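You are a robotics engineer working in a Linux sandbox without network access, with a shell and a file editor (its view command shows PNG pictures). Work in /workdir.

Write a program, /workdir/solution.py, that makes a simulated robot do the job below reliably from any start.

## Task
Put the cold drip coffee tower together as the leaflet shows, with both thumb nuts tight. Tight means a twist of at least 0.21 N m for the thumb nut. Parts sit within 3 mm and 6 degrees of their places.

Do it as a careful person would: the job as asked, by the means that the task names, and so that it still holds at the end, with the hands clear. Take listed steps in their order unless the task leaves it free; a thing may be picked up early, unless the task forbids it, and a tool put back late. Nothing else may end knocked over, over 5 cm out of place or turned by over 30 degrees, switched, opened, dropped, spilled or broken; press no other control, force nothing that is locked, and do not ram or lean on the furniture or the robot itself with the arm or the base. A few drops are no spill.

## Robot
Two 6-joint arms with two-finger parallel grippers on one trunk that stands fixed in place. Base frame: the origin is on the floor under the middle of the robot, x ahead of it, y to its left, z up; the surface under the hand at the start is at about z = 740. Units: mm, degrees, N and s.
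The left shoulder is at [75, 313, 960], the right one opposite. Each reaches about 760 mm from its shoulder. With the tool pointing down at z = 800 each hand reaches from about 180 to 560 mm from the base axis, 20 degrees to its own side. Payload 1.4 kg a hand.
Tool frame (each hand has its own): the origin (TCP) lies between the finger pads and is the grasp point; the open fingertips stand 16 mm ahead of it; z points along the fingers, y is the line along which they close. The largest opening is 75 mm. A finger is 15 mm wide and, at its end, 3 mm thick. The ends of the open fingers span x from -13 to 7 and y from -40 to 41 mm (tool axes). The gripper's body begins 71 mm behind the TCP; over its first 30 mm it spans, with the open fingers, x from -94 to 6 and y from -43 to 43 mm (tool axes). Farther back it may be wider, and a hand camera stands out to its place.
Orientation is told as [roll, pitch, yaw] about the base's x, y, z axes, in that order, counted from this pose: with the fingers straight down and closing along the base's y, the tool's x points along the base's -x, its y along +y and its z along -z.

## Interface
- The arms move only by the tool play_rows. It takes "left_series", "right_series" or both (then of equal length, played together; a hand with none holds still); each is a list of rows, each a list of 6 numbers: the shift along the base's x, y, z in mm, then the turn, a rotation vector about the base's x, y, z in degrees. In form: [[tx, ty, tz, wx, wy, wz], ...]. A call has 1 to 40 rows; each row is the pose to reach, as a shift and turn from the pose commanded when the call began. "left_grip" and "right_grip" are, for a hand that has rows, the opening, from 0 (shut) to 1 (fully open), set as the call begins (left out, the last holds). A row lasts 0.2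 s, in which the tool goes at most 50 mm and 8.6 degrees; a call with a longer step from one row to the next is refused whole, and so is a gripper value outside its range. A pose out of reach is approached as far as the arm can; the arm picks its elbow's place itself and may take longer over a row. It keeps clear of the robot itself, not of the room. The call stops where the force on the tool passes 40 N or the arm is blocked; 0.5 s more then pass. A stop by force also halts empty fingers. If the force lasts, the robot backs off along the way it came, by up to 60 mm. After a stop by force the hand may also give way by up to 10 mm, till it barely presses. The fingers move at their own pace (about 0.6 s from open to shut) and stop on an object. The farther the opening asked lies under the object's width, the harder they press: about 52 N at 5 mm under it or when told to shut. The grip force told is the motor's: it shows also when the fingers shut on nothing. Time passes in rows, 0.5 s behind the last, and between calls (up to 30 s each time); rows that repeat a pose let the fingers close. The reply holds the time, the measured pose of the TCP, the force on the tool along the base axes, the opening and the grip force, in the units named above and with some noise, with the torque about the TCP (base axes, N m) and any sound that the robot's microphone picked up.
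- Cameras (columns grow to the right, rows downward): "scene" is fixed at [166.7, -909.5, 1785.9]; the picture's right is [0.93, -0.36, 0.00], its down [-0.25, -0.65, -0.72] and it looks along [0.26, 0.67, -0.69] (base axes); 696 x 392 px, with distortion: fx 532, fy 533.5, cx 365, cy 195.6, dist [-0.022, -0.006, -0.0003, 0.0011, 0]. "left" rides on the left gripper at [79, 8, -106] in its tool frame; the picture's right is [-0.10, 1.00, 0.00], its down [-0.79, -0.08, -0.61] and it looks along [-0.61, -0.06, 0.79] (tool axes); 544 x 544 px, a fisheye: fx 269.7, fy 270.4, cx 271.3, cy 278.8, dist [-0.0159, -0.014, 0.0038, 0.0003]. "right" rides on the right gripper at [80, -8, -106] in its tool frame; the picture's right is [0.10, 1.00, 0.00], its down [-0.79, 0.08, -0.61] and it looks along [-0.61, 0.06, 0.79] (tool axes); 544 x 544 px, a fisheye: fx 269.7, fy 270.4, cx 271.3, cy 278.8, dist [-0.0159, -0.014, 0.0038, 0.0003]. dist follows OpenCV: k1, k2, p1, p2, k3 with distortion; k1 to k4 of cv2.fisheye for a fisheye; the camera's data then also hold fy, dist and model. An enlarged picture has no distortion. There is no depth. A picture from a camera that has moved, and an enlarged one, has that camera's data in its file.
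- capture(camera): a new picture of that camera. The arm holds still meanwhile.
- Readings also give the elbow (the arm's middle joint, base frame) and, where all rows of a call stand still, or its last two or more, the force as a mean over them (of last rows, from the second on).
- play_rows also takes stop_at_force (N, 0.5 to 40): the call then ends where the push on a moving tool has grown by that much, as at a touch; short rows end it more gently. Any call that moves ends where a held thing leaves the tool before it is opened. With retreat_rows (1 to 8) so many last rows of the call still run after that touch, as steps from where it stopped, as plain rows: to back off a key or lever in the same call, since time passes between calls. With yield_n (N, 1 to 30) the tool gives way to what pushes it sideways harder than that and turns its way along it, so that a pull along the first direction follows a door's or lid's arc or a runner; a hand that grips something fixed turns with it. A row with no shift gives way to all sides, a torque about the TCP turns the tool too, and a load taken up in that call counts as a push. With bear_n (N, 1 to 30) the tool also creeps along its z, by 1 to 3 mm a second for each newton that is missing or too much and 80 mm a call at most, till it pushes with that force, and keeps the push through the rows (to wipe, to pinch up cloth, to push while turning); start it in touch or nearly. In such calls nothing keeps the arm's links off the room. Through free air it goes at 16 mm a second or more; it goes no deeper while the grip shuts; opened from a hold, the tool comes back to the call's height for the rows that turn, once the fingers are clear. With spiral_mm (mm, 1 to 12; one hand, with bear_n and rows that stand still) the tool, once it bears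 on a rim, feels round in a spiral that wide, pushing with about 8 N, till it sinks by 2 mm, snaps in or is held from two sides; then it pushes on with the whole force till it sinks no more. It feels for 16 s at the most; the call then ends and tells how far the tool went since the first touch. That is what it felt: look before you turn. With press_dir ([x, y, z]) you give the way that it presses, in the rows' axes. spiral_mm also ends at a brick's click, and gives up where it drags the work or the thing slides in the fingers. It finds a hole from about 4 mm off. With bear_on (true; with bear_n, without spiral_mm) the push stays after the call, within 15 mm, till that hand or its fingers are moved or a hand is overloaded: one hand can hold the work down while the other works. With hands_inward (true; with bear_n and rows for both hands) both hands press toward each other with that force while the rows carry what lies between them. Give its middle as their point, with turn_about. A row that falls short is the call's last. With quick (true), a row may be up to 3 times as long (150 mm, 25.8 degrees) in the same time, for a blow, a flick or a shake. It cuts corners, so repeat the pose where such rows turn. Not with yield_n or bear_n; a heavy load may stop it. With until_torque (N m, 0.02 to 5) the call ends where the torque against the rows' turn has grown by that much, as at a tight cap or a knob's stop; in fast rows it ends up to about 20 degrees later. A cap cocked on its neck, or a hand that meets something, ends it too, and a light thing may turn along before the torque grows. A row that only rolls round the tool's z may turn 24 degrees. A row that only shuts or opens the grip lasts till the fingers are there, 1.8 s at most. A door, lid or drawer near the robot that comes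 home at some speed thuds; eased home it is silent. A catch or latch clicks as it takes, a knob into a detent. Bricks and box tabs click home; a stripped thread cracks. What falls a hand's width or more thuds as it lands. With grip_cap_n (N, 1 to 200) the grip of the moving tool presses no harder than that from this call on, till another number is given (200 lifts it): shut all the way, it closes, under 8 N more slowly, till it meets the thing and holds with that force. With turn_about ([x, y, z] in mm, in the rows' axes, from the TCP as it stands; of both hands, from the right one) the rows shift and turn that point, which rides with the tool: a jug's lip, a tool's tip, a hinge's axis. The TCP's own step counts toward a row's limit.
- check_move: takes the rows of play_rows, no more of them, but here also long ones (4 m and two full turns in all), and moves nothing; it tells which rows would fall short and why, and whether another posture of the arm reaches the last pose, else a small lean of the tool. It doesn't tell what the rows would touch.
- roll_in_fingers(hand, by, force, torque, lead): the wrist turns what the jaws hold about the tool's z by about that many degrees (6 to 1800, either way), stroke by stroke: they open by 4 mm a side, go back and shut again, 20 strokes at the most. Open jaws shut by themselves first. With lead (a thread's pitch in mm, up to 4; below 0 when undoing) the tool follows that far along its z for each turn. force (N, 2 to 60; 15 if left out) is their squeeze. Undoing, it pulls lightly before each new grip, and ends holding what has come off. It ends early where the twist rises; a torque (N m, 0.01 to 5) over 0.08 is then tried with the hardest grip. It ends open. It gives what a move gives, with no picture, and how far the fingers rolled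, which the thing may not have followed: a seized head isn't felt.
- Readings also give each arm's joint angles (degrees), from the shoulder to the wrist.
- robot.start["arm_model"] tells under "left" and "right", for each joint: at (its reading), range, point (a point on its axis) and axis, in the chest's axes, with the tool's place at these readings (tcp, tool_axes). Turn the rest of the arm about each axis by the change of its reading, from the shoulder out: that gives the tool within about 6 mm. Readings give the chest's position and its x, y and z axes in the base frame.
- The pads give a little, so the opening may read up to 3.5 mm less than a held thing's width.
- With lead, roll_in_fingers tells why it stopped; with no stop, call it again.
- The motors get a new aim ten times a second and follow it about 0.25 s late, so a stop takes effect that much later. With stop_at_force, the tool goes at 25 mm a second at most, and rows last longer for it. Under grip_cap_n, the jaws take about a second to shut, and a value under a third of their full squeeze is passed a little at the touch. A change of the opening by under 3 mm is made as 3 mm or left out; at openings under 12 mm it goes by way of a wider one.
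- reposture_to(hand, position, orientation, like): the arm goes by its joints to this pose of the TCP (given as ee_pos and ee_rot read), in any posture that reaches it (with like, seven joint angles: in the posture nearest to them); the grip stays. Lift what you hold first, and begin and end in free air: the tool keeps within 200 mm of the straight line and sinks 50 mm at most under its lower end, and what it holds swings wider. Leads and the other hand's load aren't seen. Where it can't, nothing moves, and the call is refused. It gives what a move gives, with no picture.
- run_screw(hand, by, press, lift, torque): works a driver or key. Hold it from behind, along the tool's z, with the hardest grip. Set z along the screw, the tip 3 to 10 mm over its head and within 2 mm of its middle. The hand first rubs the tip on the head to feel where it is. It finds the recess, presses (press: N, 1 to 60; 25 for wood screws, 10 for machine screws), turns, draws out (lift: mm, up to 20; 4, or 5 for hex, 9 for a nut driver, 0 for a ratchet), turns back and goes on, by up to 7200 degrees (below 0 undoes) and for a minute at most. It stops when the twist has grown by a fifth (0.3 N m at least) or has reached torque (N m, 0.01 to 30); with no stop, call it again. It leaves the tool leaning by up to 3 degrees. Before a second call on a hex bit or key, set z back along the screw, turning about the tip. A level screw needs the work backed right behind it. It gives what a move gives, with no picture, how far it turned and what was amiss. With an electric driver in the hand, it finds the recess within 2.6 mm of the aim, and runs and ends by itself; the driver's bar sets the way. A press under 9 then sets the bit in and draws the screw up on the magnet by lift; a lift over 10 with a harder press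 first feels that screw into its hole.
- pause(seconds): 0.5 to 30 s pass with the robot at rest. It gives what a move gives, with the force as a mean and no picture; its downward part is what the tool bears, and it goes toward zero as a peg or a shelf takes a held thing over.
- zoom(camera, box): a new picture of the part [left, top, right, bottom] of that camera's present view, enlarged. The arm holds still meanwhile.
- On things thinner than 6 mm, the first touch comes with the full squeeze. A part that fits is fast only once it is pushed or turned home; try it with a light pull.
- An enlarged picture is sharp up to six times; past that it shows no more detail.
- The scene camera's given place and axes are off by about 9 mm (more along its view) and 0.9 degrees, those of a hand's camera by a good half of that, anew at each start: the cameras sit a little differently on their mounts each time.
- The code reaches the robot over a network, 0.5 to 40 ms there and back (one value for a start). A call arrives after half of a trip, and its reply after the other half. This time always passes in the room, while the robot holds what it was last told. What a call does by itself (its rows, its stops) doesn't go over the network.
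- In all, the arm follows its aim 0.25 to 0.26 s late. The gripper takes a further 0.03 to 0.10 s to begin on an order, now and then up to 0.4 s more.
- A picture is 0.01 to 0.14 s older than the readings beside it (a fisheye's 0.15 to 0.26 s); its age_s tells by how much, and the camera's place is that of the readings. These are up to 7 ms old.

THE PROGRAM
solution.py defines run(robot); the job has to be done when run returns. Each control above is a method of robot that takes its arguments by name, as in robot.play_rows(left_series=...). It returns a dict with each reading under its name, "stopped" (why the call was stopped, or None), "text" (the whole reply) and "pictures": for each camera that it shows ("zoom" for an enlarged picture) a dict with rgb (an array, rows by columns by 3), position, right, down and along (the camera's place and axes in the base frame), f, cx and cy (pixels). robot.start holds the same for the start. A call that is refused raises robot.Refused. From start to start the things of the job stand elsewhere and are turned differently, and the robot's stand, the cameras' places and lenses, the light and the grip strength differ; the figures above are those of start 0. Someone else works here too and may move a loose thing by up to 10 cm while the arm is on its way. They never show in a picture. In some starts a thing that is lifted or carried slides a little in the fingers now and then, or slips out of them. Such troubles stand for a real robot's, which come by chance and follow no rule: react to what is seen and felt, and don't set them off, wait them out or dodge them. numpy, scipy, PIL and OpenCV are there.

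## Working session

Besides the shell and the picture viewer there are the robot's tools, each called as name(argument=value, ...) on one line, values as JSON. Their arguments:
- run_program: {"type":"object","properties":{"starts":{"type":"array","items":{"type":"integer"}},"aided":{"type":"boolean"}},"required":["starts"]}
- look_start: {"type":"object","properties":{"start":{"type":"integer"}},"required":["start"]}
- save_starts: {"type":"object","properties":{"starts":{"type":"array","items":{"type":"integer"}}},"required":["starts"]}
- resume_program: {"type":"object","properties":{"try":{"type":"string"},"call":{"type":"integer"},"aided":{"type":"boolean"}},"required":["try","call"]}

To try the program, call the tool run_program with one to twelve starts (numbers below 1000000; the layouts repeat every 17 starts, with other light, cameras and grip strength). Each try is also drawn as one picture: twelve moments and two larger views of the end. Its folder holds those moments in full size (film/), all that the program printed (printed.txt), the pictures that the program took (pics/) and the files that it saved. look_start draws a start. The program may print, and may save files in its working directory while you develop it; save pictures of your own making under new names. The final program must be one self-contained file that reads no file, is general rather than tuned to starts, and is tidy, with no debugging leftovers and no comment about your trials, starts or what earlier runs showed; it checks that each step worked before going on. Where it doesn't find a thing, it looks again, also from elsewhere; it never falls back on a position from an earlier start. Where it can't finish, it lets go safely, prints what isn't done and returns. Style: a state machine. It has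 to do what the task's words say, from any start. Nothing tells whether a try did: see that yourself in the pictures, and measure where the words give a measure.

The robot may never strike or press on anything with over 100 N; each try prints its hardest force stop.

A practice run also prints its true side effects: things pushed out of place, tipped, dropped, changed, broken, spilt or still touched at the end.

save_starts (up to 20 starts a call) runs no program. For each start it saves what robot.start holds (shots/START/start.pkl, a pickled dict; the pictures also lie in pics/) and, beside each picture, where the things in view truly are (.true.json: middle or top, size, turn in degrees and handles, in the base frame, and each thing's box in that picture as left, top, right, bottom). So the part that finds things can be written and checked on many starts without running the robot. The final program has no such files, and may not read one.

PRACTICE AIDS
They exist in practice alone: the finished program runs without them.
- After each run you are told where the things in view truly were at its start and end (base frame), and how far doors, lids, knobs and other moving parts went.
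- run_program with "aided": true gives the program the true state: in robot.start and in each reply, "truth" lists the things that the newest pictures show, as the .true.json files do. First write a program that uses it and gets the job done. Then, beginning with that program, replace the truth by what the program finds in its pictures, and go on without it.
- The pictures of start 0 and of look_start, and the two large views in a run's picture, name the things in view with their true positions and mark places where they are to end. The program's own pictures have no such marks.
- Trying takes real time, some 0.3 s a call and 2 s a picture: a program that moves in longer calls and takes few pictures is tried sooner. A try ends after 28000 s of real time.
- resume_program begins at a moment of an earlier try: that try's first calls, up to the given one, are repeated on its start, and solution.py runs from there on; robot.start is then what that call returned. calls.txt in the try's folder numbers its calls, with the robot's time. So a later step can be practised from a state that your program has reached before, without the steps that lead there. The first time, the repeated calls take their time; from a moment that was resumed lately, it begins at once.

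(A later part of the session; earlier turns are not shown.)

```bash
cd /workdir && wc -l src/* dev/*.py && ls runs | tail -20
```

```text
    13 src/00_head.py
   120 src/10_geometry.py
   262 src/20_shapes.py
   238 src/30_camera.py
   201 src/35_finder.py
   264 src/40_arm.py
   201 src/50_room.py
   102 src/55_grips.py
   137 src/60_eyes.py
   173 src/70_hands.py
   118 src/75_base.py
    26 src/80_nuts.py
    32 dev/a6.py
    16 dev/am.py
    29 dev/col.py
    46 dev/fingers.py
    86 dev/kin0.py
    11 dev/lay2.py
    20 dev/layouts.py
     3 dev/lib.py
    12 dev/mont.py
    12 dev/mv.py
    33 dev/reg.py
    18 dev/reg2.py
    14 dev/see.py
    10 dev/state.py
    13 dev/sv.py
     8 dev/t.py
    10 dev/t2.py
    18 dev/tb.py
    48 dev/tf.py
    75 dev/tools.py
    23 dev/ts.py
    37 dev/tune.py
    31 dev/tune2.py
   248 dev/v0.py
     7 dev/why.py
    33 dev/wrap.py
    59 dev/x1.py
    18 dev/x2.py
    63 dev/x3.py
    18 dev/x4.py
    60 dev/x5.py
    20 dev/x6.py
  2986 total
020_start0
021_start0
022_start0
023_start0
024_start0
025_start0
026_start0
027_start0
028_start0
029_start0
030_start19
031_start20
031_start21
031_start22
031_start25
031_start27
031_start29
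031_start30
031_start31
031_start33
```

```bash
cd /workdir && cat src/00_head.py src/10_geometry.py src/20_shapes.py
```

```text
"""Puts the cold drip coffee tower together as its leaflet shows."""
from collections import namedtuple
from copy import copy
from functools import lru_cache
from operator import itemgetter

import cv2
import numpy as np
from scipy.spatial import ConvexHull
from scipy.spatial.transform import Rotation

cv2.setNumThreads(1)
first = itemgetter(0)
# ----------------------------------------------------------------------------------------------
# Rigid motions. Lengths are mm, angles degrees, poses 4 x 4 matrices (or stacks of them).
# ----------------------------------------------------------------------------------------------

EX, EY, UP = np.eye(3)


def dot(a, b):
    return np.einsum("...i,...i->...", a, b)


def cross(a, b):
    a, b = np.asarray(a), np.asarray(b)
    return a[..., [1, 2, 0]] * b[..., [2, 0, 1]] - a[..., [2, 0, 1]] * b[..., [1, 2, 0]]


def norm(v):
    return np.sqrt(dot(v, v))


def unit(v):
    return v / np.maximum(norm(v), 1e-9)[..., None]


def turn(vector):
    """The rotation matrix of a rotation vector."""
    vector = np.radians(np.asarray(vector, float))
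    return Rotation.from_rotvec(vector.reshape(-1, 3)).as_matrix().reshape(vector.shape + (3,))


def turn_vector(matrix):
    flat = Rotation.from_matrix(matrix.reshape(-1, 3, 3)).as_rotvec()
    return np.degrees(flat).reshape(matrix.shape[:-1])


def turn_onto(a, b):
    """The shortest rotation that takes direction a to direction b."""
    axis = cross(a, b)
    angle = np.degrees(np.arctan2(norm(axis), dot(a, b)))
    axis = np.where(norm(axis)[..., None] > 1e-9, axis, cross(a, [0.6, 0.8, 1e-3]))
    return turn(unit(axis) * angle[..., None])


def angle_between(a, b):
    return np.degrees(np.arctan2(norm(cross(a, b)), dot(a, b)))


def pose(rotation=np.eye(3), place=(0.0, 0.0, 0.0)):
    rotation, place = np.asarray(rotation, float), np.asarray(place, float)
    result = np.zeros(np.broadcast_shapes(rotation.shape[:-2], place.shape[:-1]) + (4, 4))
    result[..., :3, :3], result[..., :3, 3], result[..., 3, 3] = rotation, place, 1.0
    return result


def shift(x, y=None, z=None):
    return pose(place=x if y is None else np.stack(np.broadcast_arrays(x, y, z), -1))


def spin(angle, axis=UP):
    return pose(turn(np.multiply.outer(angle, axis)))


def inverse(p):
    back = np.swapaxes(p[..., :3, :3], -1, -2)
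    return pose(back, -(back @ p[..., :3, 3:])[..., 0])


def apply(p, points):
    """Points (n, 3) or one point, moved by a pose or by each of a stack of poses."""
    points = np.asarray(points, float)
    if points.ndim == 1:
        return p[..., :3, :3] @ points + p[..., :3, 3]
    return points @ np.swapaxes(p[..., :3, :3], -1, -2) + p[..., None, :3, 3]


def nudged(p, step, about=(0.0, 0.0, 0.0)):
    """p shifted by step[:3] and turned by step[3:] about its own point `about`."""
    step = np.asarray(step, float)
    rotation = turn(step[..., 3:]) @ p[..., :3, :3]
    return pose(rotation, apply(p, about) + step[..., :3] - rotation @ np.asarray(about, float))


def difference(p, q, about=(0.0, 0.0, 0.0)):
    """The step by which nudged() takes q to p."""
    rotation = p[..., :3, :3] @ np.swapaxes(q[..., :3, :3], -1, -2)
    return np.concatenate([apply(p, about) - apply(q, about), turn_vector(rotation)], -1)


def blend(p, q, share):
    return nudged(p, np.multiply.outer(share, difference(q, p)))


def drawn_back(tool, distance):
    return tool @ shift(0, 0, -np.asarray(distance, float))


def raised(place, height):
    return shift(0, 0, np.asarray(height, float)) @ place


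def heading(v):
    return np.degrees(np.arctan2(v[..., 1], v[..., 0]))


def wrapped(angle, period=360.0):
    return (angle + period / 2) % period - period / 2


def grid(*axes):
    """All combinations of the given values, one a row."""
    return np.stack(np.meshgrid(*axes, indexing="ij"), -1).reshape(-1, len(axes)).astype(float)


def spaced(low, high, step):
    return np.linspace(low, high, int(np.ceil((high - low) / step)) + 1)


def circle(count):
    angle = np.arange(count) * 2 * np.pi / count
    return np.stack([np.cos(angle), np.sin(angle), 0 * angle], 1)
# ----------------------------------------------------------------------------------------------
# The shapes of the things. Each has its origin in the middle of its underside.
# ----------------------------------------------------------------------------------------------

TABLE = 740.0
BOARD_THICKNESS = 8.0
PLATE, ROD_X, ROD_TOP, SPIGOT = 22.0, 72.0, 226.0, 22.0

Outline = namedtuple("Outline", "points along outward weight")


class Shape:
    """The edges that a camera may see on a thing, and the tubes and boxes that it fills."""

    def __init__(self, name, colour):
        self.name, self.colour = name, colour
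        self.edges, self.tubes, self.boxes, self.skin = [], [], [], []

    def edge(self, points, along, face, other_face, rounding, weight, crease):
        """Points where two faces meet. crease is their weight when both faces are in sight."""
        inward = (face + other_face) / (1 + dot(face, other_face))[..., None]
        columns = np.broadcast_arrays(points - rounding * inward, along, face, other_face,
                                      np.array([rounding, weight, crease], float))
        self.edges.append(np.hstack(columns))
        return self

    def line(self, start, end, face, other_face, rounding=0.0, weight=1.0, crease=1.0, step=5.0):
        start, end = np.array(start, float), np.array(end, float)
        count = max(2, int(norm(end - start) / step))
        points = start + np.outer((np.arange(count) + 0.5) / count, end - start)
        return self.edge(points, unit(end - start), face, other_face, rounding, weight, crease)

    def ring(self, radius, z, slopes, rounding=0.0, weight=1.0, crease=0.5, x=0.0):
        """A round edge. slopes tell where its faces look: 0 outward, 90 up, 180 inward."""
        out = circle(int(np.clip(radius * 2.4, 16, 56)))
        faces = [out * np.cos(a) + UP * np.sin(a) for a in np.radians(slopes)]
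        return self.edge(out * radius + [x, 0, z], cross(UP, out), *faces, rounding, weight,
                         crease)

    def tube(self, bore, radius, low, high, rounding=0.5, weight=1.0, foot=0.5, rim=1.0, x=0.0,
             step=2.5):
        """foot and rim tell how plainly its lower and its upper edge show."""
        self.tubes.append((x, bore, radius, low, high))
        self.ring(radius, high, (0, 90), rounding, weight * rim, weight * rim * 0.4, x)
        self.ring(radius, low, (-90, 0), rounding, weight * foot, weight * foot * 0.4, x)
        if bore:
            self.ring(bore, high, (90, 180), rounding / 2, weight * 0.6, weight * 0.4, x)
            self.ring(bore, low, (180, 270), rounding / 2, weight * 0.3, weight * 0.2, x)
        for way in (UP, -UP):
            self.line([x, 0, low + rounding + 0.5], [x, 0, high - rounding - 0.5], 0 * UP, 0 * UP,
                      radius, weight, 0.0, step)
            self.edges[-1][:, 3:6] = way
        around = circle(max(4, int(radius)))
        self.skin += [around * radius + [x, 0, z] for z in spaced(low, high, 7)]
        self.skin += [circle(int(r) + 1) * r + [x, 0, z] for z in (low, high)
                      for r in np.arange(bore, radius - 5, 8)]
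        return self

    def box(self, length, width, high, rounding, foot, crease):
        size = np.array([length / 2, width / 2, high])
        self.boxes.append((size * [-1, -1, 0], size))
        corners = size * [[1, 1, 1], [-1, 1, 1], [-1, -1, 1], [1, -1, 1]]
        faces = [EY, -EX, -EY, EX]
        step = max(5.0, length / 40)
        for i, (a, b) in enumerate(zip(corners, np.roll(corners, -1, 0))):
            inset, down = unit(b - a) * 2, UP * high
            self.line(a + inset, b - inset, faces[i], UP, rounding, 1.0, crease, step)
            self.line(a + inset - down, b - inset - down, faces[i], -UP, rounding, foot,
                      foot * crease, step)
            self.line(b - down + 2 * UP, b - 2 * UP, faces[i], faces[i - 3], rounding, 1, crease, 3)
        inner = grid(*(spaced(low, top, 9) for low, top in zip(*self.boxes[-1])))
        self.skin.append(inner[np.any((np.abs(inner) > size - 0.1), 1)])
        return self

    def done(self, middle, core):
        """core: points that show the thing's colour from whichever side it is seen."""
        self.edges, self.skin = np.vstack(self.edges), np.vstack(self.skin)
        self.middle, self.core = UP * middle, np.array(core, float)
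        self.radius = norm(self.skin - self.middle).max()
        self.height = self.skin[:, 2].max()
        self.round = not self.boxes
        return self

    def joined(self, other, offset):
        """This shape with another one fixed on it."""
        shape = copy(self)
        shape.edges = np.vstack([self.edges, other.edges + np.r_[offset, np.zeros(12)]])
        shape.skin = np.vstack([self.skin, other.skin + offset])
        shape.boxes = self.boxes + [(low + offset, high + offset) for low, high in other.boxes]
        shape.tubes = self.tubes + [tuple(np.add(tube, [offset[0], 0, 0, offset[2], offset[2]]))
                                    for tube in other.tubes]
        return shape

    def distance(self, points):
        """How far points lie outside the thing."""
        gaps = [np.max(np.maximum(low - points, points - high), -1) for low, high in self.boxes]
        for x, bore, radius, low, high in self.tubes:
            off, z = np.hypot(points[..., 0] - x, points[..., 1]), points[..., 2]
            side = np.maximum(off - radius, bore - off) if bore else off - radius
            gaps.append(np.maximum(side, np.maximum(low - z, z - high)))
        return np.min(gaps, 0)

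    def hides(self, points, eye, grown=0.0):
        """Which of the points the thing hides from the eye."""
        length, ray = norm(eye - points), unit(eye - points) + 1e-9

        def between(start, way, low, high):
            a, b = (low - start) / way, (high - start) / way
            return np.minimum(a, b), np.maximum(a, b)

        def within(start, radius):
            a, b = dot(ray[:, :2], ray[:, :2]), dot(start, ray[:, :2])
            half = np.sqrt(np.maximum(b * b - a * (dot(start, start) - radius ** 2), 0))
            return (-b - half) / a, (-b + half) / a

        hidden = np.zeros(len(points), bool)
        for x, bore, radius, low, high in self.tubes:
            start = points[:, :2] - [x, 0]
            a, b = between(points[:, 2], ray[:, 2], low - grown, high + grown)
            c, d = within(start, radius + grown)
            enter, leave = np.maximum(np.maximum(a, c), 1), np.minimum(np.minimum(b, d), length)
            inside = np.maximum(leave - enter, 0)
            if bore:
                c, d = within(start, bore - grown)
                inside -= np.maximum(np.minimum(leave, d) - np.maximum(enter, c), 0)
            hidden |= inside > 0.2
        for low, high in self.boxes:
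            a, b = between(points, ray, low - grown + 0.5, high + grown - 0.5)
            hidden |= np.minimum(b.min(1), length) - np.maximum(a.max(1), 1) > 0.2
        return hidden

    def outline(self, eye):
        """The edges that are in sight from the eye, which is given in the thing's own axes."""
        centre, along, face, other_face, rest = np.split(self.edges, 5, 1)
        rounding, weight, crease = rest.T
        sight, both = eye - centre, face + other_face
        shown, other_shown = dot(sight, face) > 0, dot(sight, other_face) > 0
        outward = unit(cross(along, sight))
        outward *= np.where(dot(outward, both) < 0, -1, 1)[:, None]
        across = sight - along * dot(sight, along)[:, None]
        lean = np.minimum(rounding / norm(across), 1)[:, None]
        grazed = outward * np.sqrt(1 - lean ** 2) + unit(across) * lean
        folded = shown & other_shown
        points = centre + rounding[:, None] * np.where(folded[:, None], unit(both), grazed)
        weight = np.where(folded, crease, weight) * (shown | other_shown | (norm(both) == 0))
        keep = np.flatnonzero(weight > 0)
        keep = keep[~self.hides(points[keep], eye, -0.45)]
        return Outline(points[keep], along[keep], outward[keep], weight[keep])


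def rings_of(radii, heights, count=6):
    return np.vstack([circle(count) * r + UP * z for r in radii for z in heights])


def base_shape():
    shape = Shape("base", "walnut").box(200, 110, PLATE, 2.6, 0.0, 0.3)
    shape.tube(28.8, 35.4, PLATE - 1, PLATE + 7.4, 1.1, 0.7, 0.0)
    shape.ring(35.4, PLATE, (-1, 1), weight=0).ring(28.8, PLATE, (179, 181), weight=0)
    for x in (-ROD_X, ROD_X):
        shape.tube(0, 4, PLATE + 2, ROD_TOP - 3, 0.0, foot=0, rim=0, x=x, step=4.0)
        shape.ring(3, ROD_TOP, (0, 90), 0.2, 2, 1, x).ring(4, ROD_TOP - 8, (-1, 1), 0, 0, 2, x)
        shape.skin.append(circle(4) * 3 + [x, 0, ROD_TOP])
    return shape.done(60, grid([-88, -52, 52, 88], [-42, -15, 15, 42], [PLATE]))


def shelf_shape():
    shape = Shape("shelf", "walnut").box(180, 56, 12, 0.6, 0.15, 0.5)
    for x, radius in ((-ROD_X, 4.6), (0, 19.5), (ROD_X, 4.6)):
        shape.ring(radius, 12, (90, 180), 0.0, 1.0, 0.7, x)
        shape.ring(radius, 0, (180, 270), 0.0, 0.0, 0.0, x)
    return shape.done(6, grid([-82, -55, -32, 32, 55, 82], [-19, 19], [6]))


def beaker_shape(name, colour, radius, height):
    shape = Shape(name, colour).tube(0, 18.45, 1.5, SPIGOT, 0.0, foot=0).tube(0, 17, 0, 2, weight=0)
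    shape.ring(18.45, 1.5, (-45, 0), crease=0.3).ring(17, 0, (-90, -45), crease=0.3)
    shape.tube(0, radius, SPIGOT, 26, 0.1, foot=1, rim=0).ring(radius, 26.4, (-1, 1), 0, 0, 0.5)
    shape.tube(radius - 3, radius, 26, height, 0.6, foot=0)
    return shape.done(height / 2 + 4, rings_of([radius - 8], [26, height / 2 + 8, height - 8]))


BASE = base_shape()
SHELF = shelf_shape()
BOARD = (Shape("board", "tan").box(220, 270, BOARD_THICKNESS, 0.6, 0.5, 0.3)
         .done(4, grid(spaced(-96, 96, 48), spaced(-120, 120, 48), [BOARD_THICKNESS])))
SLEEVE = (Shape("sleeve", "black").tube(4.9, 10, 0, 86, 1.0)
          .done(43, rings_of([5], spaced(8, 78, 14), 3)))
PEG = Shape("peg", "tan").tube(0, 5, 0, 18).done(9, [[0, 0, 9]])
NUT = (Shape("thumb nut", "brass").tube(4.6, 9.2, 0, 4.5, 0.3, 0.5, 1.0)
       .tube(4.6, 14, 4, 16, 1.4, foot=1.0, step=1.5).done(9, rings_of([9.5], [7, 13])))
CARAFE = (Shape("carafe", "red").tube(0, 26, 0, 2, weight=0).tube(0, 27.7, 1.5, 41, 0.8, rim=0)
          .tube(24.6, 28.1, 40.3, 54.5, 0.0, 1.5, 1.0).tube(24.6, 27.7, 54, 66, 0.3, foot=0.0)
          .done(33, rings_of([28], [47], 16)))
CUP = beaker_shape("filter cup", "cream", 26, 56)
TANK = beaker_shape("tank", "blue", 28, 82)
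SIEVE = (Shape("sieve", "black").tube(0, 22, 0, 3, 0.3).tube(0, 2.5, 3, 34, 0.0, 1.0, 0.0, step=2)
         .tube(0, 7, 34, 48, 2.0, 2.0, 1.0, step=1.5).done(20, rings_of([3.5], [38, 44], 4)))
LID = (Shape("lid", "walnut").tube(0, 24.3, 0, 5.5, 0.5, 0.5).tube(0, 29, 5, 13, 2.0, foot=1.0)
       .tube(0, 9, 13, 31, 3.0, 0.7, 0.0, step=1.5).done(13, rings_of([12, 22], [10], 8)))


# The hand, as convex pieces in the tool's axes.

FULL_OPENING = 75.0
FINGER_TIP = 16.0


@lru_cache(maxsize=None)
def hand_pieces(opening):
    """The corners of the fingers, the body, the motor, the camera's stick and the camera."""
    tip = [(6, 16, 3), (-5, 16, 3), (-21, 0, 4), (-55, -24, 9), (8, -24, 10)]
    root = [(8, -20, 9), (-55, -24, 9), (-95, -36, 9), (-95, -47, 20), (8, -47, 22)]
    pieces = [np.array([(x, side * (opening / 2 + y), z) for x, z, thick in corners
                        for y in (0, thick)], float) for side in (1, -1) for corners in (tip, root)]
    half = max(44, opening / 2 + 22)
    pieces.append(grid([-95, 8], [-half, half], [-72, -45]))
    pieces.append(grid([-95, -15], [-44, 44], [-101, -72]))
    pieces.append(np.vstack([circle(8) * 33 + [-44, 0, z] for z in (-200, -72)]))
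    pieces.append(grid([-15, 72], [-14, 14], [-122, -109]))
    pieces.append(grid([72, 98], [-20, 20], [-127, -101]))
    return pieces


@lru_cache(maxsize=None)
def hand_planes(opening):
    """The faces of all pieces as rows (normal, offset), and the first row of each piece."""
    planes = [np.unique(ConvexHull(piece).equations.round(5), axis=0)
              for piece in hand_pieces(opening)]
    return np.vstack(planes), np.cumsum([0] + [len(rows) for rows in planes[:-1]])


def hand_hides(points, eye, tool, opening):
    """Which of the points a hand hides from the eye, which may be its own camera."""
    back = inverse(tool)
    points, eye = apply(back, points), apply(back, eye)
    to_hand, own = np.array([-10, 0, -80]) - eye, norm(eye - [80, 0, -106]) < 30
    ray = unit(points - eye)
    near = ray @ [-122, 0, -74] > -12 if own else norm(cross(ray, to_hand)) < 145
    hidden = np.zeros(len(points), bool)
    if near.any():
        planes, firsts = hand_planes(round(opening))
        at_eye = (planes[:, :3] @ eye + planes[:, 3] - 1.5)[:, None]
        at_point = planes[:, :3] @ points[near].T + planes[:, 3:] - 1.5
        crossing = at_eye / (at_eye - at_point + 1e-9)
        enter = np.maximum.reduceat(np.where(at_point < at_eye, crossing, 0), firsts)
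        leave = np.minimum.reduceat(np.where(at_point >= at_eye, crossing, 1), firsts)
        hidden[near] = (np.maximum(enter, 0) < np.minimum(leave, 1))[:-3 if own else None].any(0)
    return hidden


def finger_shape(opening):
    """The edges of the fingers' ends that their own camera sees."""
    shape = Shape("fingers", "black")
    edges = [((6, 3.1, 15), (8.2, 5.9, -12)), ((8.5, 6.1, -14), (8.5, 8.6, -20)),
             ((6, 0.6, 16), (6, 2.5, 16)), ((5, 0, 16), (-4.2, 0, 16)),
             ((-6, 0, 15.1), (-21, 0, -2.1))]
    for side in (1, -1):
        for ends in edges:
            start, end = (np.array(ends) + EY * opening / 2) * [1, side, 1]
            shape.line(start, end, 0 * UP, 0 * UP, step=norm(end - start) / 8.5)
            shape.skin.append([start, end])
    return shape.done(8, [[0, 0, 0]])
```

```bash
cd /workdir && cat src/30_camera.py src/35_finder.py
```

```text
# ----------------------------------------------------------------------------------------------
# Cameras, and fitting shapes to the edges in their pictures.
# ----------------------------------------------------------------------------------------------

Fit = namedtuple("Fit", "pose quality in_sight firmness")


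def sample(image, pixels):
    """The image's values at an array of pixels."""
    flat = pixels.reshape(len(pixels), -1, 2).astype(np.float32)
    values = cv2.remap(image, flat, None, cv2.INTER_LINEAR, borderMode=cv2.BORDER_REPLICATE)
    return values.reshape(pixels.shape[:-1] + (-1,))


class Picture:
    """One picture and its lens. Points are given in the camera's axes."""

    def __init__(self, data):
        self.rgb = np.asarray(data["rgb"])
        self.size = np.array(self.rgb.shape[1::-1])
        self.focal = np.array([data["f"], data.get("fy", data["f"])])
        self.centre = np.array([data["cx"], data["cy"]]) - 0.5
        self.fisheye, self.distortion = data.get("model") == "fisheye", data.get("dist")
        u, _, v = np.linalg.svd(np.stack([data["right"], data["down"], data["along"]], 1))
        self.told = pose(u @ v, data["position"])
        self.cache = {}

    def project(self, points):
        k = self.distortion
        if self.fisheye:
            off = np.hypot(points[..., 0], points[..., 1]) + 1e-9
            angle = np.arctan2(off, points[..., 2])
            square = np.minimum(angle * angle, 1.7)
            bent = angle * (1 + square * (k[0] + square * (k[1] + square * (k[2] + square * k[3]))))
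            flat = points[..., :2] * (bent / off)[..., None]
        else:
            flat = points[..., :2] / np.maximum(points[..., 2:], 1e-3)
        return flat * self.focal + self.centre

    def shows(self, pixels, margin=2):
        inside = np.all((pixels >= margin) & (pixels <= self.size - 1 - margin), -1)
        if self.fisheye:
            inside &= norm(pixels - self.centre) < 1.04 * self.focal[0] - margin
        return inside

    def blurred(self, blur):
        if blur not in self.cache:
            self.cache[blur] = cv2.GaussianBlur(self.rgb.astype(np.float32), (0, 0), blur)
        return self.cache[blur]

    def slopes(self, blur):
        """The way across the edge at each pixel, as a vector of twice its angle."""
        if ("slopes", blur) not in self.cache:
            level = np.log(self.blurred(blur) + 25)
            x, y = (cv2.Sobel(level, cv2.CV_32F, *order) / 8 for order in ((1, 0), (0, 1)))
            doubled = np.stack([(x * x - y * y).sum(2), (2 * x * y).sum(2)], -1)
            strength = (np.sqrt(norm(doubled)) * blur)[..., None]
            self.cache["slopes", blur] = unit(doubled * 1e4) * strength / (strength + 0.06)
        return self.cache["slopes", blur]

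    def edges_near(self, points, along, outward, reach):
        """For each point, its three strongest edges within reach: how far out, and how strong."""
        pixels = self.project(points)
        tangent = unit(self.project(points + along * 0.1) - pixels)
        normal = tangent[:, ::-1] * [-1, 1]
        scale = dot(self.project(points + outward * 0.1) - pixels, normal) * 10
        span = max(reach * np.median(np.abs(scale)), 2.5)
        step = max(1.0, span / 14)
        offsets = np.arange(-int(span / step) - 3, int(span / step) + 4) * step
        line = pixels[:, None] + normal[:, None] * offsets[:, None]
        image = self.blurred(0.7 if step < 1.5 else 1.5 if step < 3 else 3.0)
        profile = sum(sample(image, line + tangent[:, None] * aside * step)
                      for aside in (-1.5, 0, 1.5)) / 3
        change = norm(profile[:, 2:] - profile[:, :-2])
        before, here, after = change[:, :-2], change[:, 1:-1], change[:, 2:]
        peak = (here >= before) & (here > after) & self.shows(line[:, 2:-2])
        strength = peak * here / (profile[:, 2:-2].mean(2) + 30)
        finer = (0.5 * (before - after) / np.minimum(before - 2 * here + after, -1e-6))
        places = (offsets[2:-2] + step * finer.clip(-0.5, 0.5)) / scale[:, None]
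        best = np.argsort(-strength, 1)[:, :3]
        return (np.take_along_axis(places, best, 1), np.take_along_axis(strength, best, 1),
                1 / np.abs(scale))


class View:
    """What a hand's camera shows from one place: the whole picture and enlarged parts of it."""

    def __init__(self, arm):
        self.arm = arm
        self.whole = Picture(arm.robot.capture(camera=arm.name)["pictures"][arm.name])
        self.pictures = [self.whole]
        arm.note(self.whole.told @ inverse(arm.mount))
        self.joints, self.slack, self.opening = arm.joints, arm.slack, arm.opening
        self.in_front, self.other_hand = [], (arm.twin.tool, arm.twin.opening)
        self.random = np.random.default_rng(0)
        self.locate()

    def locate(self, correction=np.eye(4)):
        """Works out where the hand and the camera were, by what is known of the arm now."""
        self.tool = correction @ self.arm.true_pose(self.joints, self.slack)
        self.camera = self.tool @ self.arm.true_mount()
        self.eye, self.to_camera = self.camera[:3, 3], inverse(self.camera)

    def pixels(self, points):
        return self.whole.project(apply(self.to_camera, points))

    def enlarge(self, points, margin=4):
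        """Takes an enlarged picture of the points, as far as they are in the field of view."""
        pixels = self.pixels(points)
        pixels = pixels[self.whole.shows(pixels)]
        if len(pixels):
            self.enlarge_box(*(pixels.min(0) - margin), *(pixels.max(0) + margin + 1))

    def enlarge_box(self, *box):
        box = np.clip(box, 0, np.tile(self.whole.size, 2)).astype(int).tolist()
        try:
            reply = self.arm.robot.zoom(camera=self.arm.name, box=box)
        except self.arm.robot.Refused:
            return
        enlarged = self.pictures[:-1] + [Picture(reply["pictures"]["zoom"])]
        self.pictures = sorted(enlarged, key=lambda picture: -picture.focal[0]) + [self.whole]

    def open_to(self, points, things=None, grown=1.0):
        """Which points are in the picture and hidden neither by the hand nor by other things."""
        free = self.whole.shows(self.pixels(points))
        for hand in ((self.tool, self.opening), self.other_hand):
            free[free] = ~hand_hides(points[free], self.eye, *hand)
        sight = unit(points - self.eye)
        for shape, place in self.in_front if things is None else things:
            to_thing = apply(place, shape.middle) - self.eye
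            near = np.flatnonzero(free & (norm(cross(sight, to_thing)) < shape.radius + 4))
            if len(near):
                own = inverse(place)
                free[near] = ~shape.hides(apply(own, points[near]), apply(own, self.eye), grown)
        return free

    def outline(self, shape, place):
        """The shape's edges in sight, in the base frame, and the share of them that this is."""
        points, along, outward, weight = shape.outline(apply(inverse(place), self.eye))
        points, back = apply(place, points), place[:3, :3].T
        keep = np.ones(len(points), bool) if shape.name == "fingers" else self.open_to(points)
        return (Outline(points[keep], along[keep] @ back, outward[keep] @ back, weight[keep]),
                weight[keep].sum() / max(weight.sum(), 1e-6))

    def match(self, shape, place, steps, blur, about=None):
        """The poses that the steps lead to, and how well the whole picture's edges suit each."""
        places = nudged(place, steps, shape.middle if about is None else about)
        (points, along, _, weight), _ = self.outline(shape, place)
        if len(points) < 8:
            return places, np.zeros(len(places))
        some = np.linspace(0, len(points) - 1, min(len(points), 110)).astype(int)
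        motion = self.to_camera @ places @ inverse(place)
        pixels = self.whole.project(apply(motion, points[some]))
        x, y = unit(self.whole.project(apply(motion, (points + along * 0.1)[some])) - pixels).T
        doubled = np.stack([y * y - x * x, -2 * x * y]).T
        support = dot(sample(self.whole.slopes(blur), pixels), doubled) * self.whole.shows(pixels)
        return places, support @ weight[some] / weight[some].sum()

    def measure(self, outline, reach):
        """edges_near for each point of an outline, from the sharpest picture that shows it."""
        points = apply(self.to_camera, outline.points)
        along, outward = (v @ self.camera[:3, :3] for v in (outline.along, outline.outward))
        places, strength = np.zeros((2, len(points), 3))
        pixel, left = np.ones(len(points)), np.ones(len(points), bool)
        for picture in self.pictures:
            if not left.any():
                break
            i = np.flatnonzero(left & picture.shows(picture.project(points), 4))
            if len(i):
                left[i] = False
                places[i], strength[i], pixel[i] = picture.edges_near(points[i], along[i],
                                                                      outward[i], reach)
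        return places, strength, pixel

    def fit(self, shape, place, reaches, expected=None, known=None):
        """Draws the shape onto the edges nearby, searching less far each round.

        expected and known, a matrix from within(), tell where it is thought to be beforehand.
        """
        known = within(30, 30) if known is None else known
        for reach in reaches:
            outline, in_sight = self.outline(shape, place)
            if len(outline.points) < 12:
                return Fit(place, 0.0, in_sight, 0 * known)
            places, strength, pixel = self.measure(outline, reach)
            lever = outline.points - apply(place, shape.middle)
            effect = np.hstack([outline.outward, np.radians(cross(lever, outline.outward))])
            noise = np.hypot(0.35 * pixel, 0.12)[:, None]
            trust = strength / (strength + 0.12) * np.sqrt(
                strength / np.maximum(strength.max(1, keepdims=True), 1e-6))
            wanted = difference(place if expected is None else expected, place, shape.middle)
            step = np.zeros(6)
            for share in (0.6, 0.45, 0.3, 0.22, 0.15, 0.15):
                width = np.maximum(np.maximum(reach, 2.5 * pixel[:, None]) * share, 1.3 * noise)
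                miss = places - (effect @ step)[:, None]
                pull = trust / (1 + (miss / width) ** 2 / 2) ** 2
                chosen = np.arange(len(miss)), pull.argmax(1)
                weight = pull[chosen] * outline.weight / noise[:, 0] ** 2
                firmness = (effect.T * weight) @ effect
                step += np.linalg.solve(firmness + known + 0.01 * np.eye(6),
                                        effect.T @ (weight * miss[chosen]) + known @ (wanted - step))
            place = nudged(place, step, shape.middle)
        found = (strength / (strength + 0.06) * np.exp(-(miss / noise) ** 2 / 8)).max(1)
        return Fit(place, found @ outline.weight / outline.weight.sum(), in_sight, firmness)


def within(shifts, turns, axes=np.eye(3)):
    """The firmness of a pose that is known to so many mm and degrees along these axes."""
    spread = np.r_[np.broadcast_to(shifts, 3), np.broadcast_to(turns, 3)]
    axes = np.kron(np.eye(2), axes)
    return axes / spread ** 2 @ axes.T


def scatter(fit, floor):
    """The covariance of a fit, which is no firmer than floor."""
    return 4 * np.linalg.inv(fit.firmness + 1e-3 * np.eye(6)) + np.linalg.inv(floor)


def trust(shape, view, fit):
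    """The firmness of a fit, which is surest across the line of sight."""
    sight, axis = apply(fit.pose, shape.middle) - view.eye, fit.pose[:3, 2]
    floor = within([0.15, 0.15, 0.015 * norm(sight)], [0.5, 0.5, 0.2], turn_onto(UP, unit(sight)))
    if shape.round:
        aside = unit(cross(axis, sight))
        floor[3:, 3:] = within(1, [2, 0.3, 1], np.stack([aside, cross(axis, aside), axis], 1))[3:, 3:]
        fit = fit._replace(firmness=fit.firmness + np.outer(*[np.r_[0, 0, 0, axis]] * 2))
    return np.linalg.inv(scatter(fit, floor))


def fused(shape, views, fits):
    """One pose from the fits in several views."""
    best = max(fits, key=lambda fit: fit.quality)
    firmness, pull = 1e-6 * np.eye(6), np.zeros(6)
    for view, fit in zip(views, fits):
        weight = trust(shape, view, fit) * (fit.quality / max(best.quality, 0.01)) ** 6
        firmness += weight
        pull += weight @ difference(nearest_turn(shape, fit.pose, best.pose), best.pose, shape.middle)
    return best._replace(pose=nudged(best.pose, np.linalg.solve(firmness, pull), shape.middle))
# ----------------------------------------------------------------------------------------------
# Finding things: colour tells where to try a shape, and its edges decide.
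# ----------------------------------------------------------------------------------------------

# Ranges of brightness, redness and yellowness, as logarithms and counted from the table's white.
COLOURS = {
    "black": [(-4.0, -1.3), (-0.1, 0.27), (-0.2, 1.6)],
    "walnut": [(-1.7, -0.42), (0.22, 0.56), (0.15, 1.5)],
    "brass": [(-1.2, 0.2), (-0.2, 0.19), (0.8, 3.0)],
    "tan": [(-0.75, 0.2), (0.06, 0.22), (0.2, 0.8)],
    "red": [(-1.5, 0.1), (0.58, 2.0), (-0.1, 2.0)],
    "blue": [(-2.3, 0.0), (-1.0, -0.06), (-1.2, -0.1)],
    "cream": [(-1.1, -0.12), (0.0, 0.13), (0.02, 0.3)],
}
COLOUR_AXES = np.array([[1, 1, 0], [0, -1.18, 1], [0, 0.18, -1]])
COLOUR_SOFTNESS = np.array([0.07, 0.018, 0.04])
MAP_STEP = 3.0
MAP_X, MAP_Y = np.arange(160, 900, MAP_STEP), np.arange(-780, 660, MAP_STEP)
FARTHEST_THING = 790.0
GOOD_FIT = 0.5


def resting_ways(shape, tipped):
    """Rotations in which a shape may be found: as it normally stands, or tipped."""
    if not shape.round:
        yaws = hinge(np.arange(0, 180, 5), 2)
        if not tipped:
            return yaws
        return np.vstack([yaws @ turn(tip) for tip in ([10, 0, 0], [-10, 0, 0], [90, 0, 0])])
    if not tipped:
        return np.eye(3)[None]
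    ways = [hinge(180, 1)]
    for tilt in (22, 45, 68, 90, 112, 140):
        count = int(np.clip(shape.radius * np.sin(np.radians(tilt)) * 0.6, 10, 26))
        ways += list(hinge(np.arange(count) * 360 / count, 2) @ hinge(tilt, 1))
    return np.array(ways)


def table_white(view):
    points = grid(spaced(200, 360, 12), 0.7 * view.eye[1] + spaced(-150, 150, 12), [TABLE])
    pixels = view.pixels(points[view.open_to(points, [])])
    colours = sample(view.whole.blurred(0.7), pixels[None])[0]
    return np.median(colours[colours.sum(1) >= np.percentile(colours.sum(1), 60)], 0)


class Finder:
    """Searches one view for things that are not known yet."""

    def __init__(self, view, floor, known):
        self.view, self.floor, self.known = view, floor, list(known)
        self.tones = np.log((view.whole.blurred(0.7) + 6) / (table_white(view) + 6)) @ COLOUR_AXES
        self.map = grid(MAP_X, MAP_Y, [TABLE + 4])
        self.map_pixels = view.pixels(self.map)
        self.unexplained = view.open_to(self.map, self.known)
        self.colours = {}

    def colour(self, name):
        """How well each pixel suits the colour, from 0 to 1."""
        if name not in self.colours:
            low, high = np.transpose(COLOURS[name])
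            inside = np.minimum(self.tones - low, high - self.tones) / COLOUR_SOFTNESS
            self.colours[name] = np.prod(0.5 + 0.5 * np.tanh(inside / 2), -1).astype(np.float32)
        return self.colours[name]

    def colour_share(self, shape, places):
        pixels = self.view.pixels(apply(places, shape.core))
        share = sample(self.colour(shape.colour), pixels)[..., 0].mean(-1)
        return np.minimum(share / {CARAFE: 0.35, BOARD: 0.7, CUP: 0.5}.get(shape, 0.75), 1.0)

    def explain(self, shape, place):
        self.known.append((shape, place))
        self.unexplained &= self.view.open_to(self.map, [(shape, place)], 3.0)

    def patches(self, shape, near):
        """For each patch of the shape's colour, points of the table that it may be seen before."""
        size = (len(MAP_X), len(MAP_Y))
        suits = sample(self.colour(shape.colour), self.map_pixels.reshape(size + (2,)))[..., 0]
        mask = (suits > 0.45) & self.unexplained.reshape(size)
        if near is not None:
            centre, radius = near
            sight = unit(self.map - self.view.eye)
            mask &= (norm(cross(sight, centre - self.view.eye)) < radius).reshape(size)
        hollow = norm(shape.core - shape.core.mean(0)).min()
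        disc = cv2.getStructuringElement(cv2.MORPH_ELLIPSE, (2 * int(hollow / MAP_STEP) + 3,) * 2)
        mask = cv2.morphologyEx(mask.astype(np.uint8), cv2.MORPH_OPEN, np.ones((2, 2)))
        count, labels = cv2.connectedComponents(cv2.dilate(mask, disc))
        areas = np.bincount(labels[mask > 0], minlength=count) * MAP_STEP ** 2
        least = 0.25 * np.prod(np.sort(np.ptp(shape.core, axis=0) + 6)[1:] * [0.6, 1])
        stride = 1 if shape.radius < 35 else 2 if shape.radius < 130 else 3
        points = self.map.reshape(size + (3,))[::stride, ::stride]
        return [points[labels[::stride, ::stride] == label] for label in np.argsort(-areas)[:8]
                if areas[label] > least]

    def guesses(self, shape, seeds, ways):
        """The likeliest poses of the shape, at rest, in front of these points of the table."""
        eye, found = self.view.eye, []
        for way in ways:
            centre, lowest = way @ shape.core.mean(0), (shape.skin @ way[2]).min()
            points = seeds
            for _ in range(2):
                height = (TABLE if shape in (BOARD, BASE) else self.floor(points)) - lowest + centre[2]
                points = eye + (seeds - eye) * ((height - eye[2]) / (seeds[:, 2] - eye[2]))[:, None]
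            places = pose(way, points[points[:, 0] < FARTHEST_THING] - centre)
            if len(places) == 0:
                continue
            share = self.colour_share(shape, places)
            best = np.argsort(-share + self.view.random.random(len(share)) * 0.15)[:160]
            places, share = places[best], share[best]
            if share[0] > 0.3:
                steps = difference(places, places[0], shape.middle)
                _, support = self.view.match(shape, places[0], steps, 1.0 + shape.radius / 70)
                merit = support * (0.3 + 0.7 * share)
                found += [(merit[i], places[i]) for i in np.argsort(-merit)[:8]]
        return distinct(shape, [place for _, place in sorted(found, key=lambda p: -p[0])], 7, 6)

    def merit(self, shape, fit):
        return (fit.quality * (0.5 + 0.5 * self.colour_share(shape, fit.pose[None])[0])
                * min(1.0, 0.4 + fit.in_sight))

    def candidates(self, shape, near):
        """Fits that may be the shape. near is None, or a point and a distance to keep to."""
        view, found, tilt = self.view, [], np.degrees(12 / shape.radius)
        spread = within([25, 25, 3], [tilt, tilt, 20])
        for seeds in self.patches(shape, near):
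            guesses = [guess for tipped in (False, True)[:1 + (shape is not BOARD)]
                       for guess in self.guesses(shape, seeds, resting_ways(shape, tipped))]
            fits = [view.fit(shape, guess, (shape.radius / 12 + 3, 5, 3, 2), guess, spread)
                    for guess in guesses]
            found += sorted(((self.merit(shape, fit), fit) for fit in fits), key=first)[-3:]
        return [(merit, fit.pose) for merit, fit in found if merit > 0.6 * GOOD_FIT]


class Search:
    """Looks for things in several views at once. A find has to hold in all that show it."""

    def __init__(self, views, floor, known):
        self.finders = [Finder(view, floor, known) for view in views]

    def judged(self, shape, place):
        """The merit of a place in all views, and the place that suits them best."""
        finders = self.finders
        for reaches, doubt in (((7, 4, 3), 6), ((3, 2, 1.3), 2.5)):
            fits = [finder.view.fit(shape, place, reaches, place, within(doubt, 150 * doubt / shape.radius ** 1.3))
                    for finder in finders]
            seen = [(finder, fit) for finder, fit in zip(finders, fits) if fit.in_sight > 0.3]
            if not seen:
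                return 0.0, place
            finders, fits = zip(*seen)
            place = fused(shape, [finder.view for finder in finders], fits).pose
        merits = [finder.merit(shape, fit) for finder, fit in seen]
        weights = [(fit.in_sight * 400 / norm(finder.view.eye - place[:3, 3])) ** 2 for finder, fit in seen]
        return np.average(merits + [0.2], weights=weights + [0.15]), place

    def find(self, shape, count=1, near=None):
        """Up to count finds of the shape, as merits and poses, the best first."""
        for finder in self.finders:
            finder.view.in_front = finder.known
        ranked = sorted((pair for finder in self.finders for pair in finder.candidates(shape, near)),
                        key=first, reverse=True)
        places = distinct(shape, [place for _, place in ranked], 5, 8 + 6 * count)
        found = []
        for merit, place in sorted((self.judged(shape, place) for place in places), key=first, reverse=True):
            if merit > 0.8 * GOOD_FIT and len(found) < count and not any(
                    overlap(shape, place, *other) for other in self.finders[0].known):
                found.append((merit, place))
                for finder in self.finders:
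                    finder.explain(shape, place)
        return found


def overlap(shape, place, other, other_place):
    """Whether two things would fill the same room."""
    inside = other.distance(apply(inverse(other_place) @ place, shape.skin))
    return (inside < 1).mean() > 0.3 or norm(apply(place, shape.middle) - apply(other_place, other.middle)) < 18


def apart(shape, place, other):
    """How far a shape is from one pose in the other, turns that leave it the same aside."""
    if shape.round:
        ends = np.array([[0, 0, 0], [0, 0, shape.height]])
        lean = np.radians(angle_between(place[:3, 2], other[:3, 2])) * shape.radius * 0.7
        return max(norm(apply(place, ends) - apply(other, ends)).max(), lean)
    corner = shape.boxes[0][1]
    ends = np.array([corner, corner * [1, -1, 1]])
    return min(norm(apply(place, ends) - apply(other @ spin(a), ends)).max() for a in (0, 180))


def distinct(shape, places, distance, count):
    """The first few of the places that are apart from each other."""
    chosen = []
    for place in places:
        if len(chosen) < count and all(apart(shape, place, other) > distance for other in chosen):
            chosen.append(place)
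    return chosen


def nearest_turn(shape, place, like):
    """The same place for the shape, turned about its axis to lie as near to `like` as can be."""
    own = place[:3, :3].T @ like[:3, :3]
    angle = np.degrees(np.arctan2(own[1, 0] - own[0, 1], own[0, 0] + own[1, 1]))
    return place @ spin(angle if shape.round else 180 * round(angle / 180))
```

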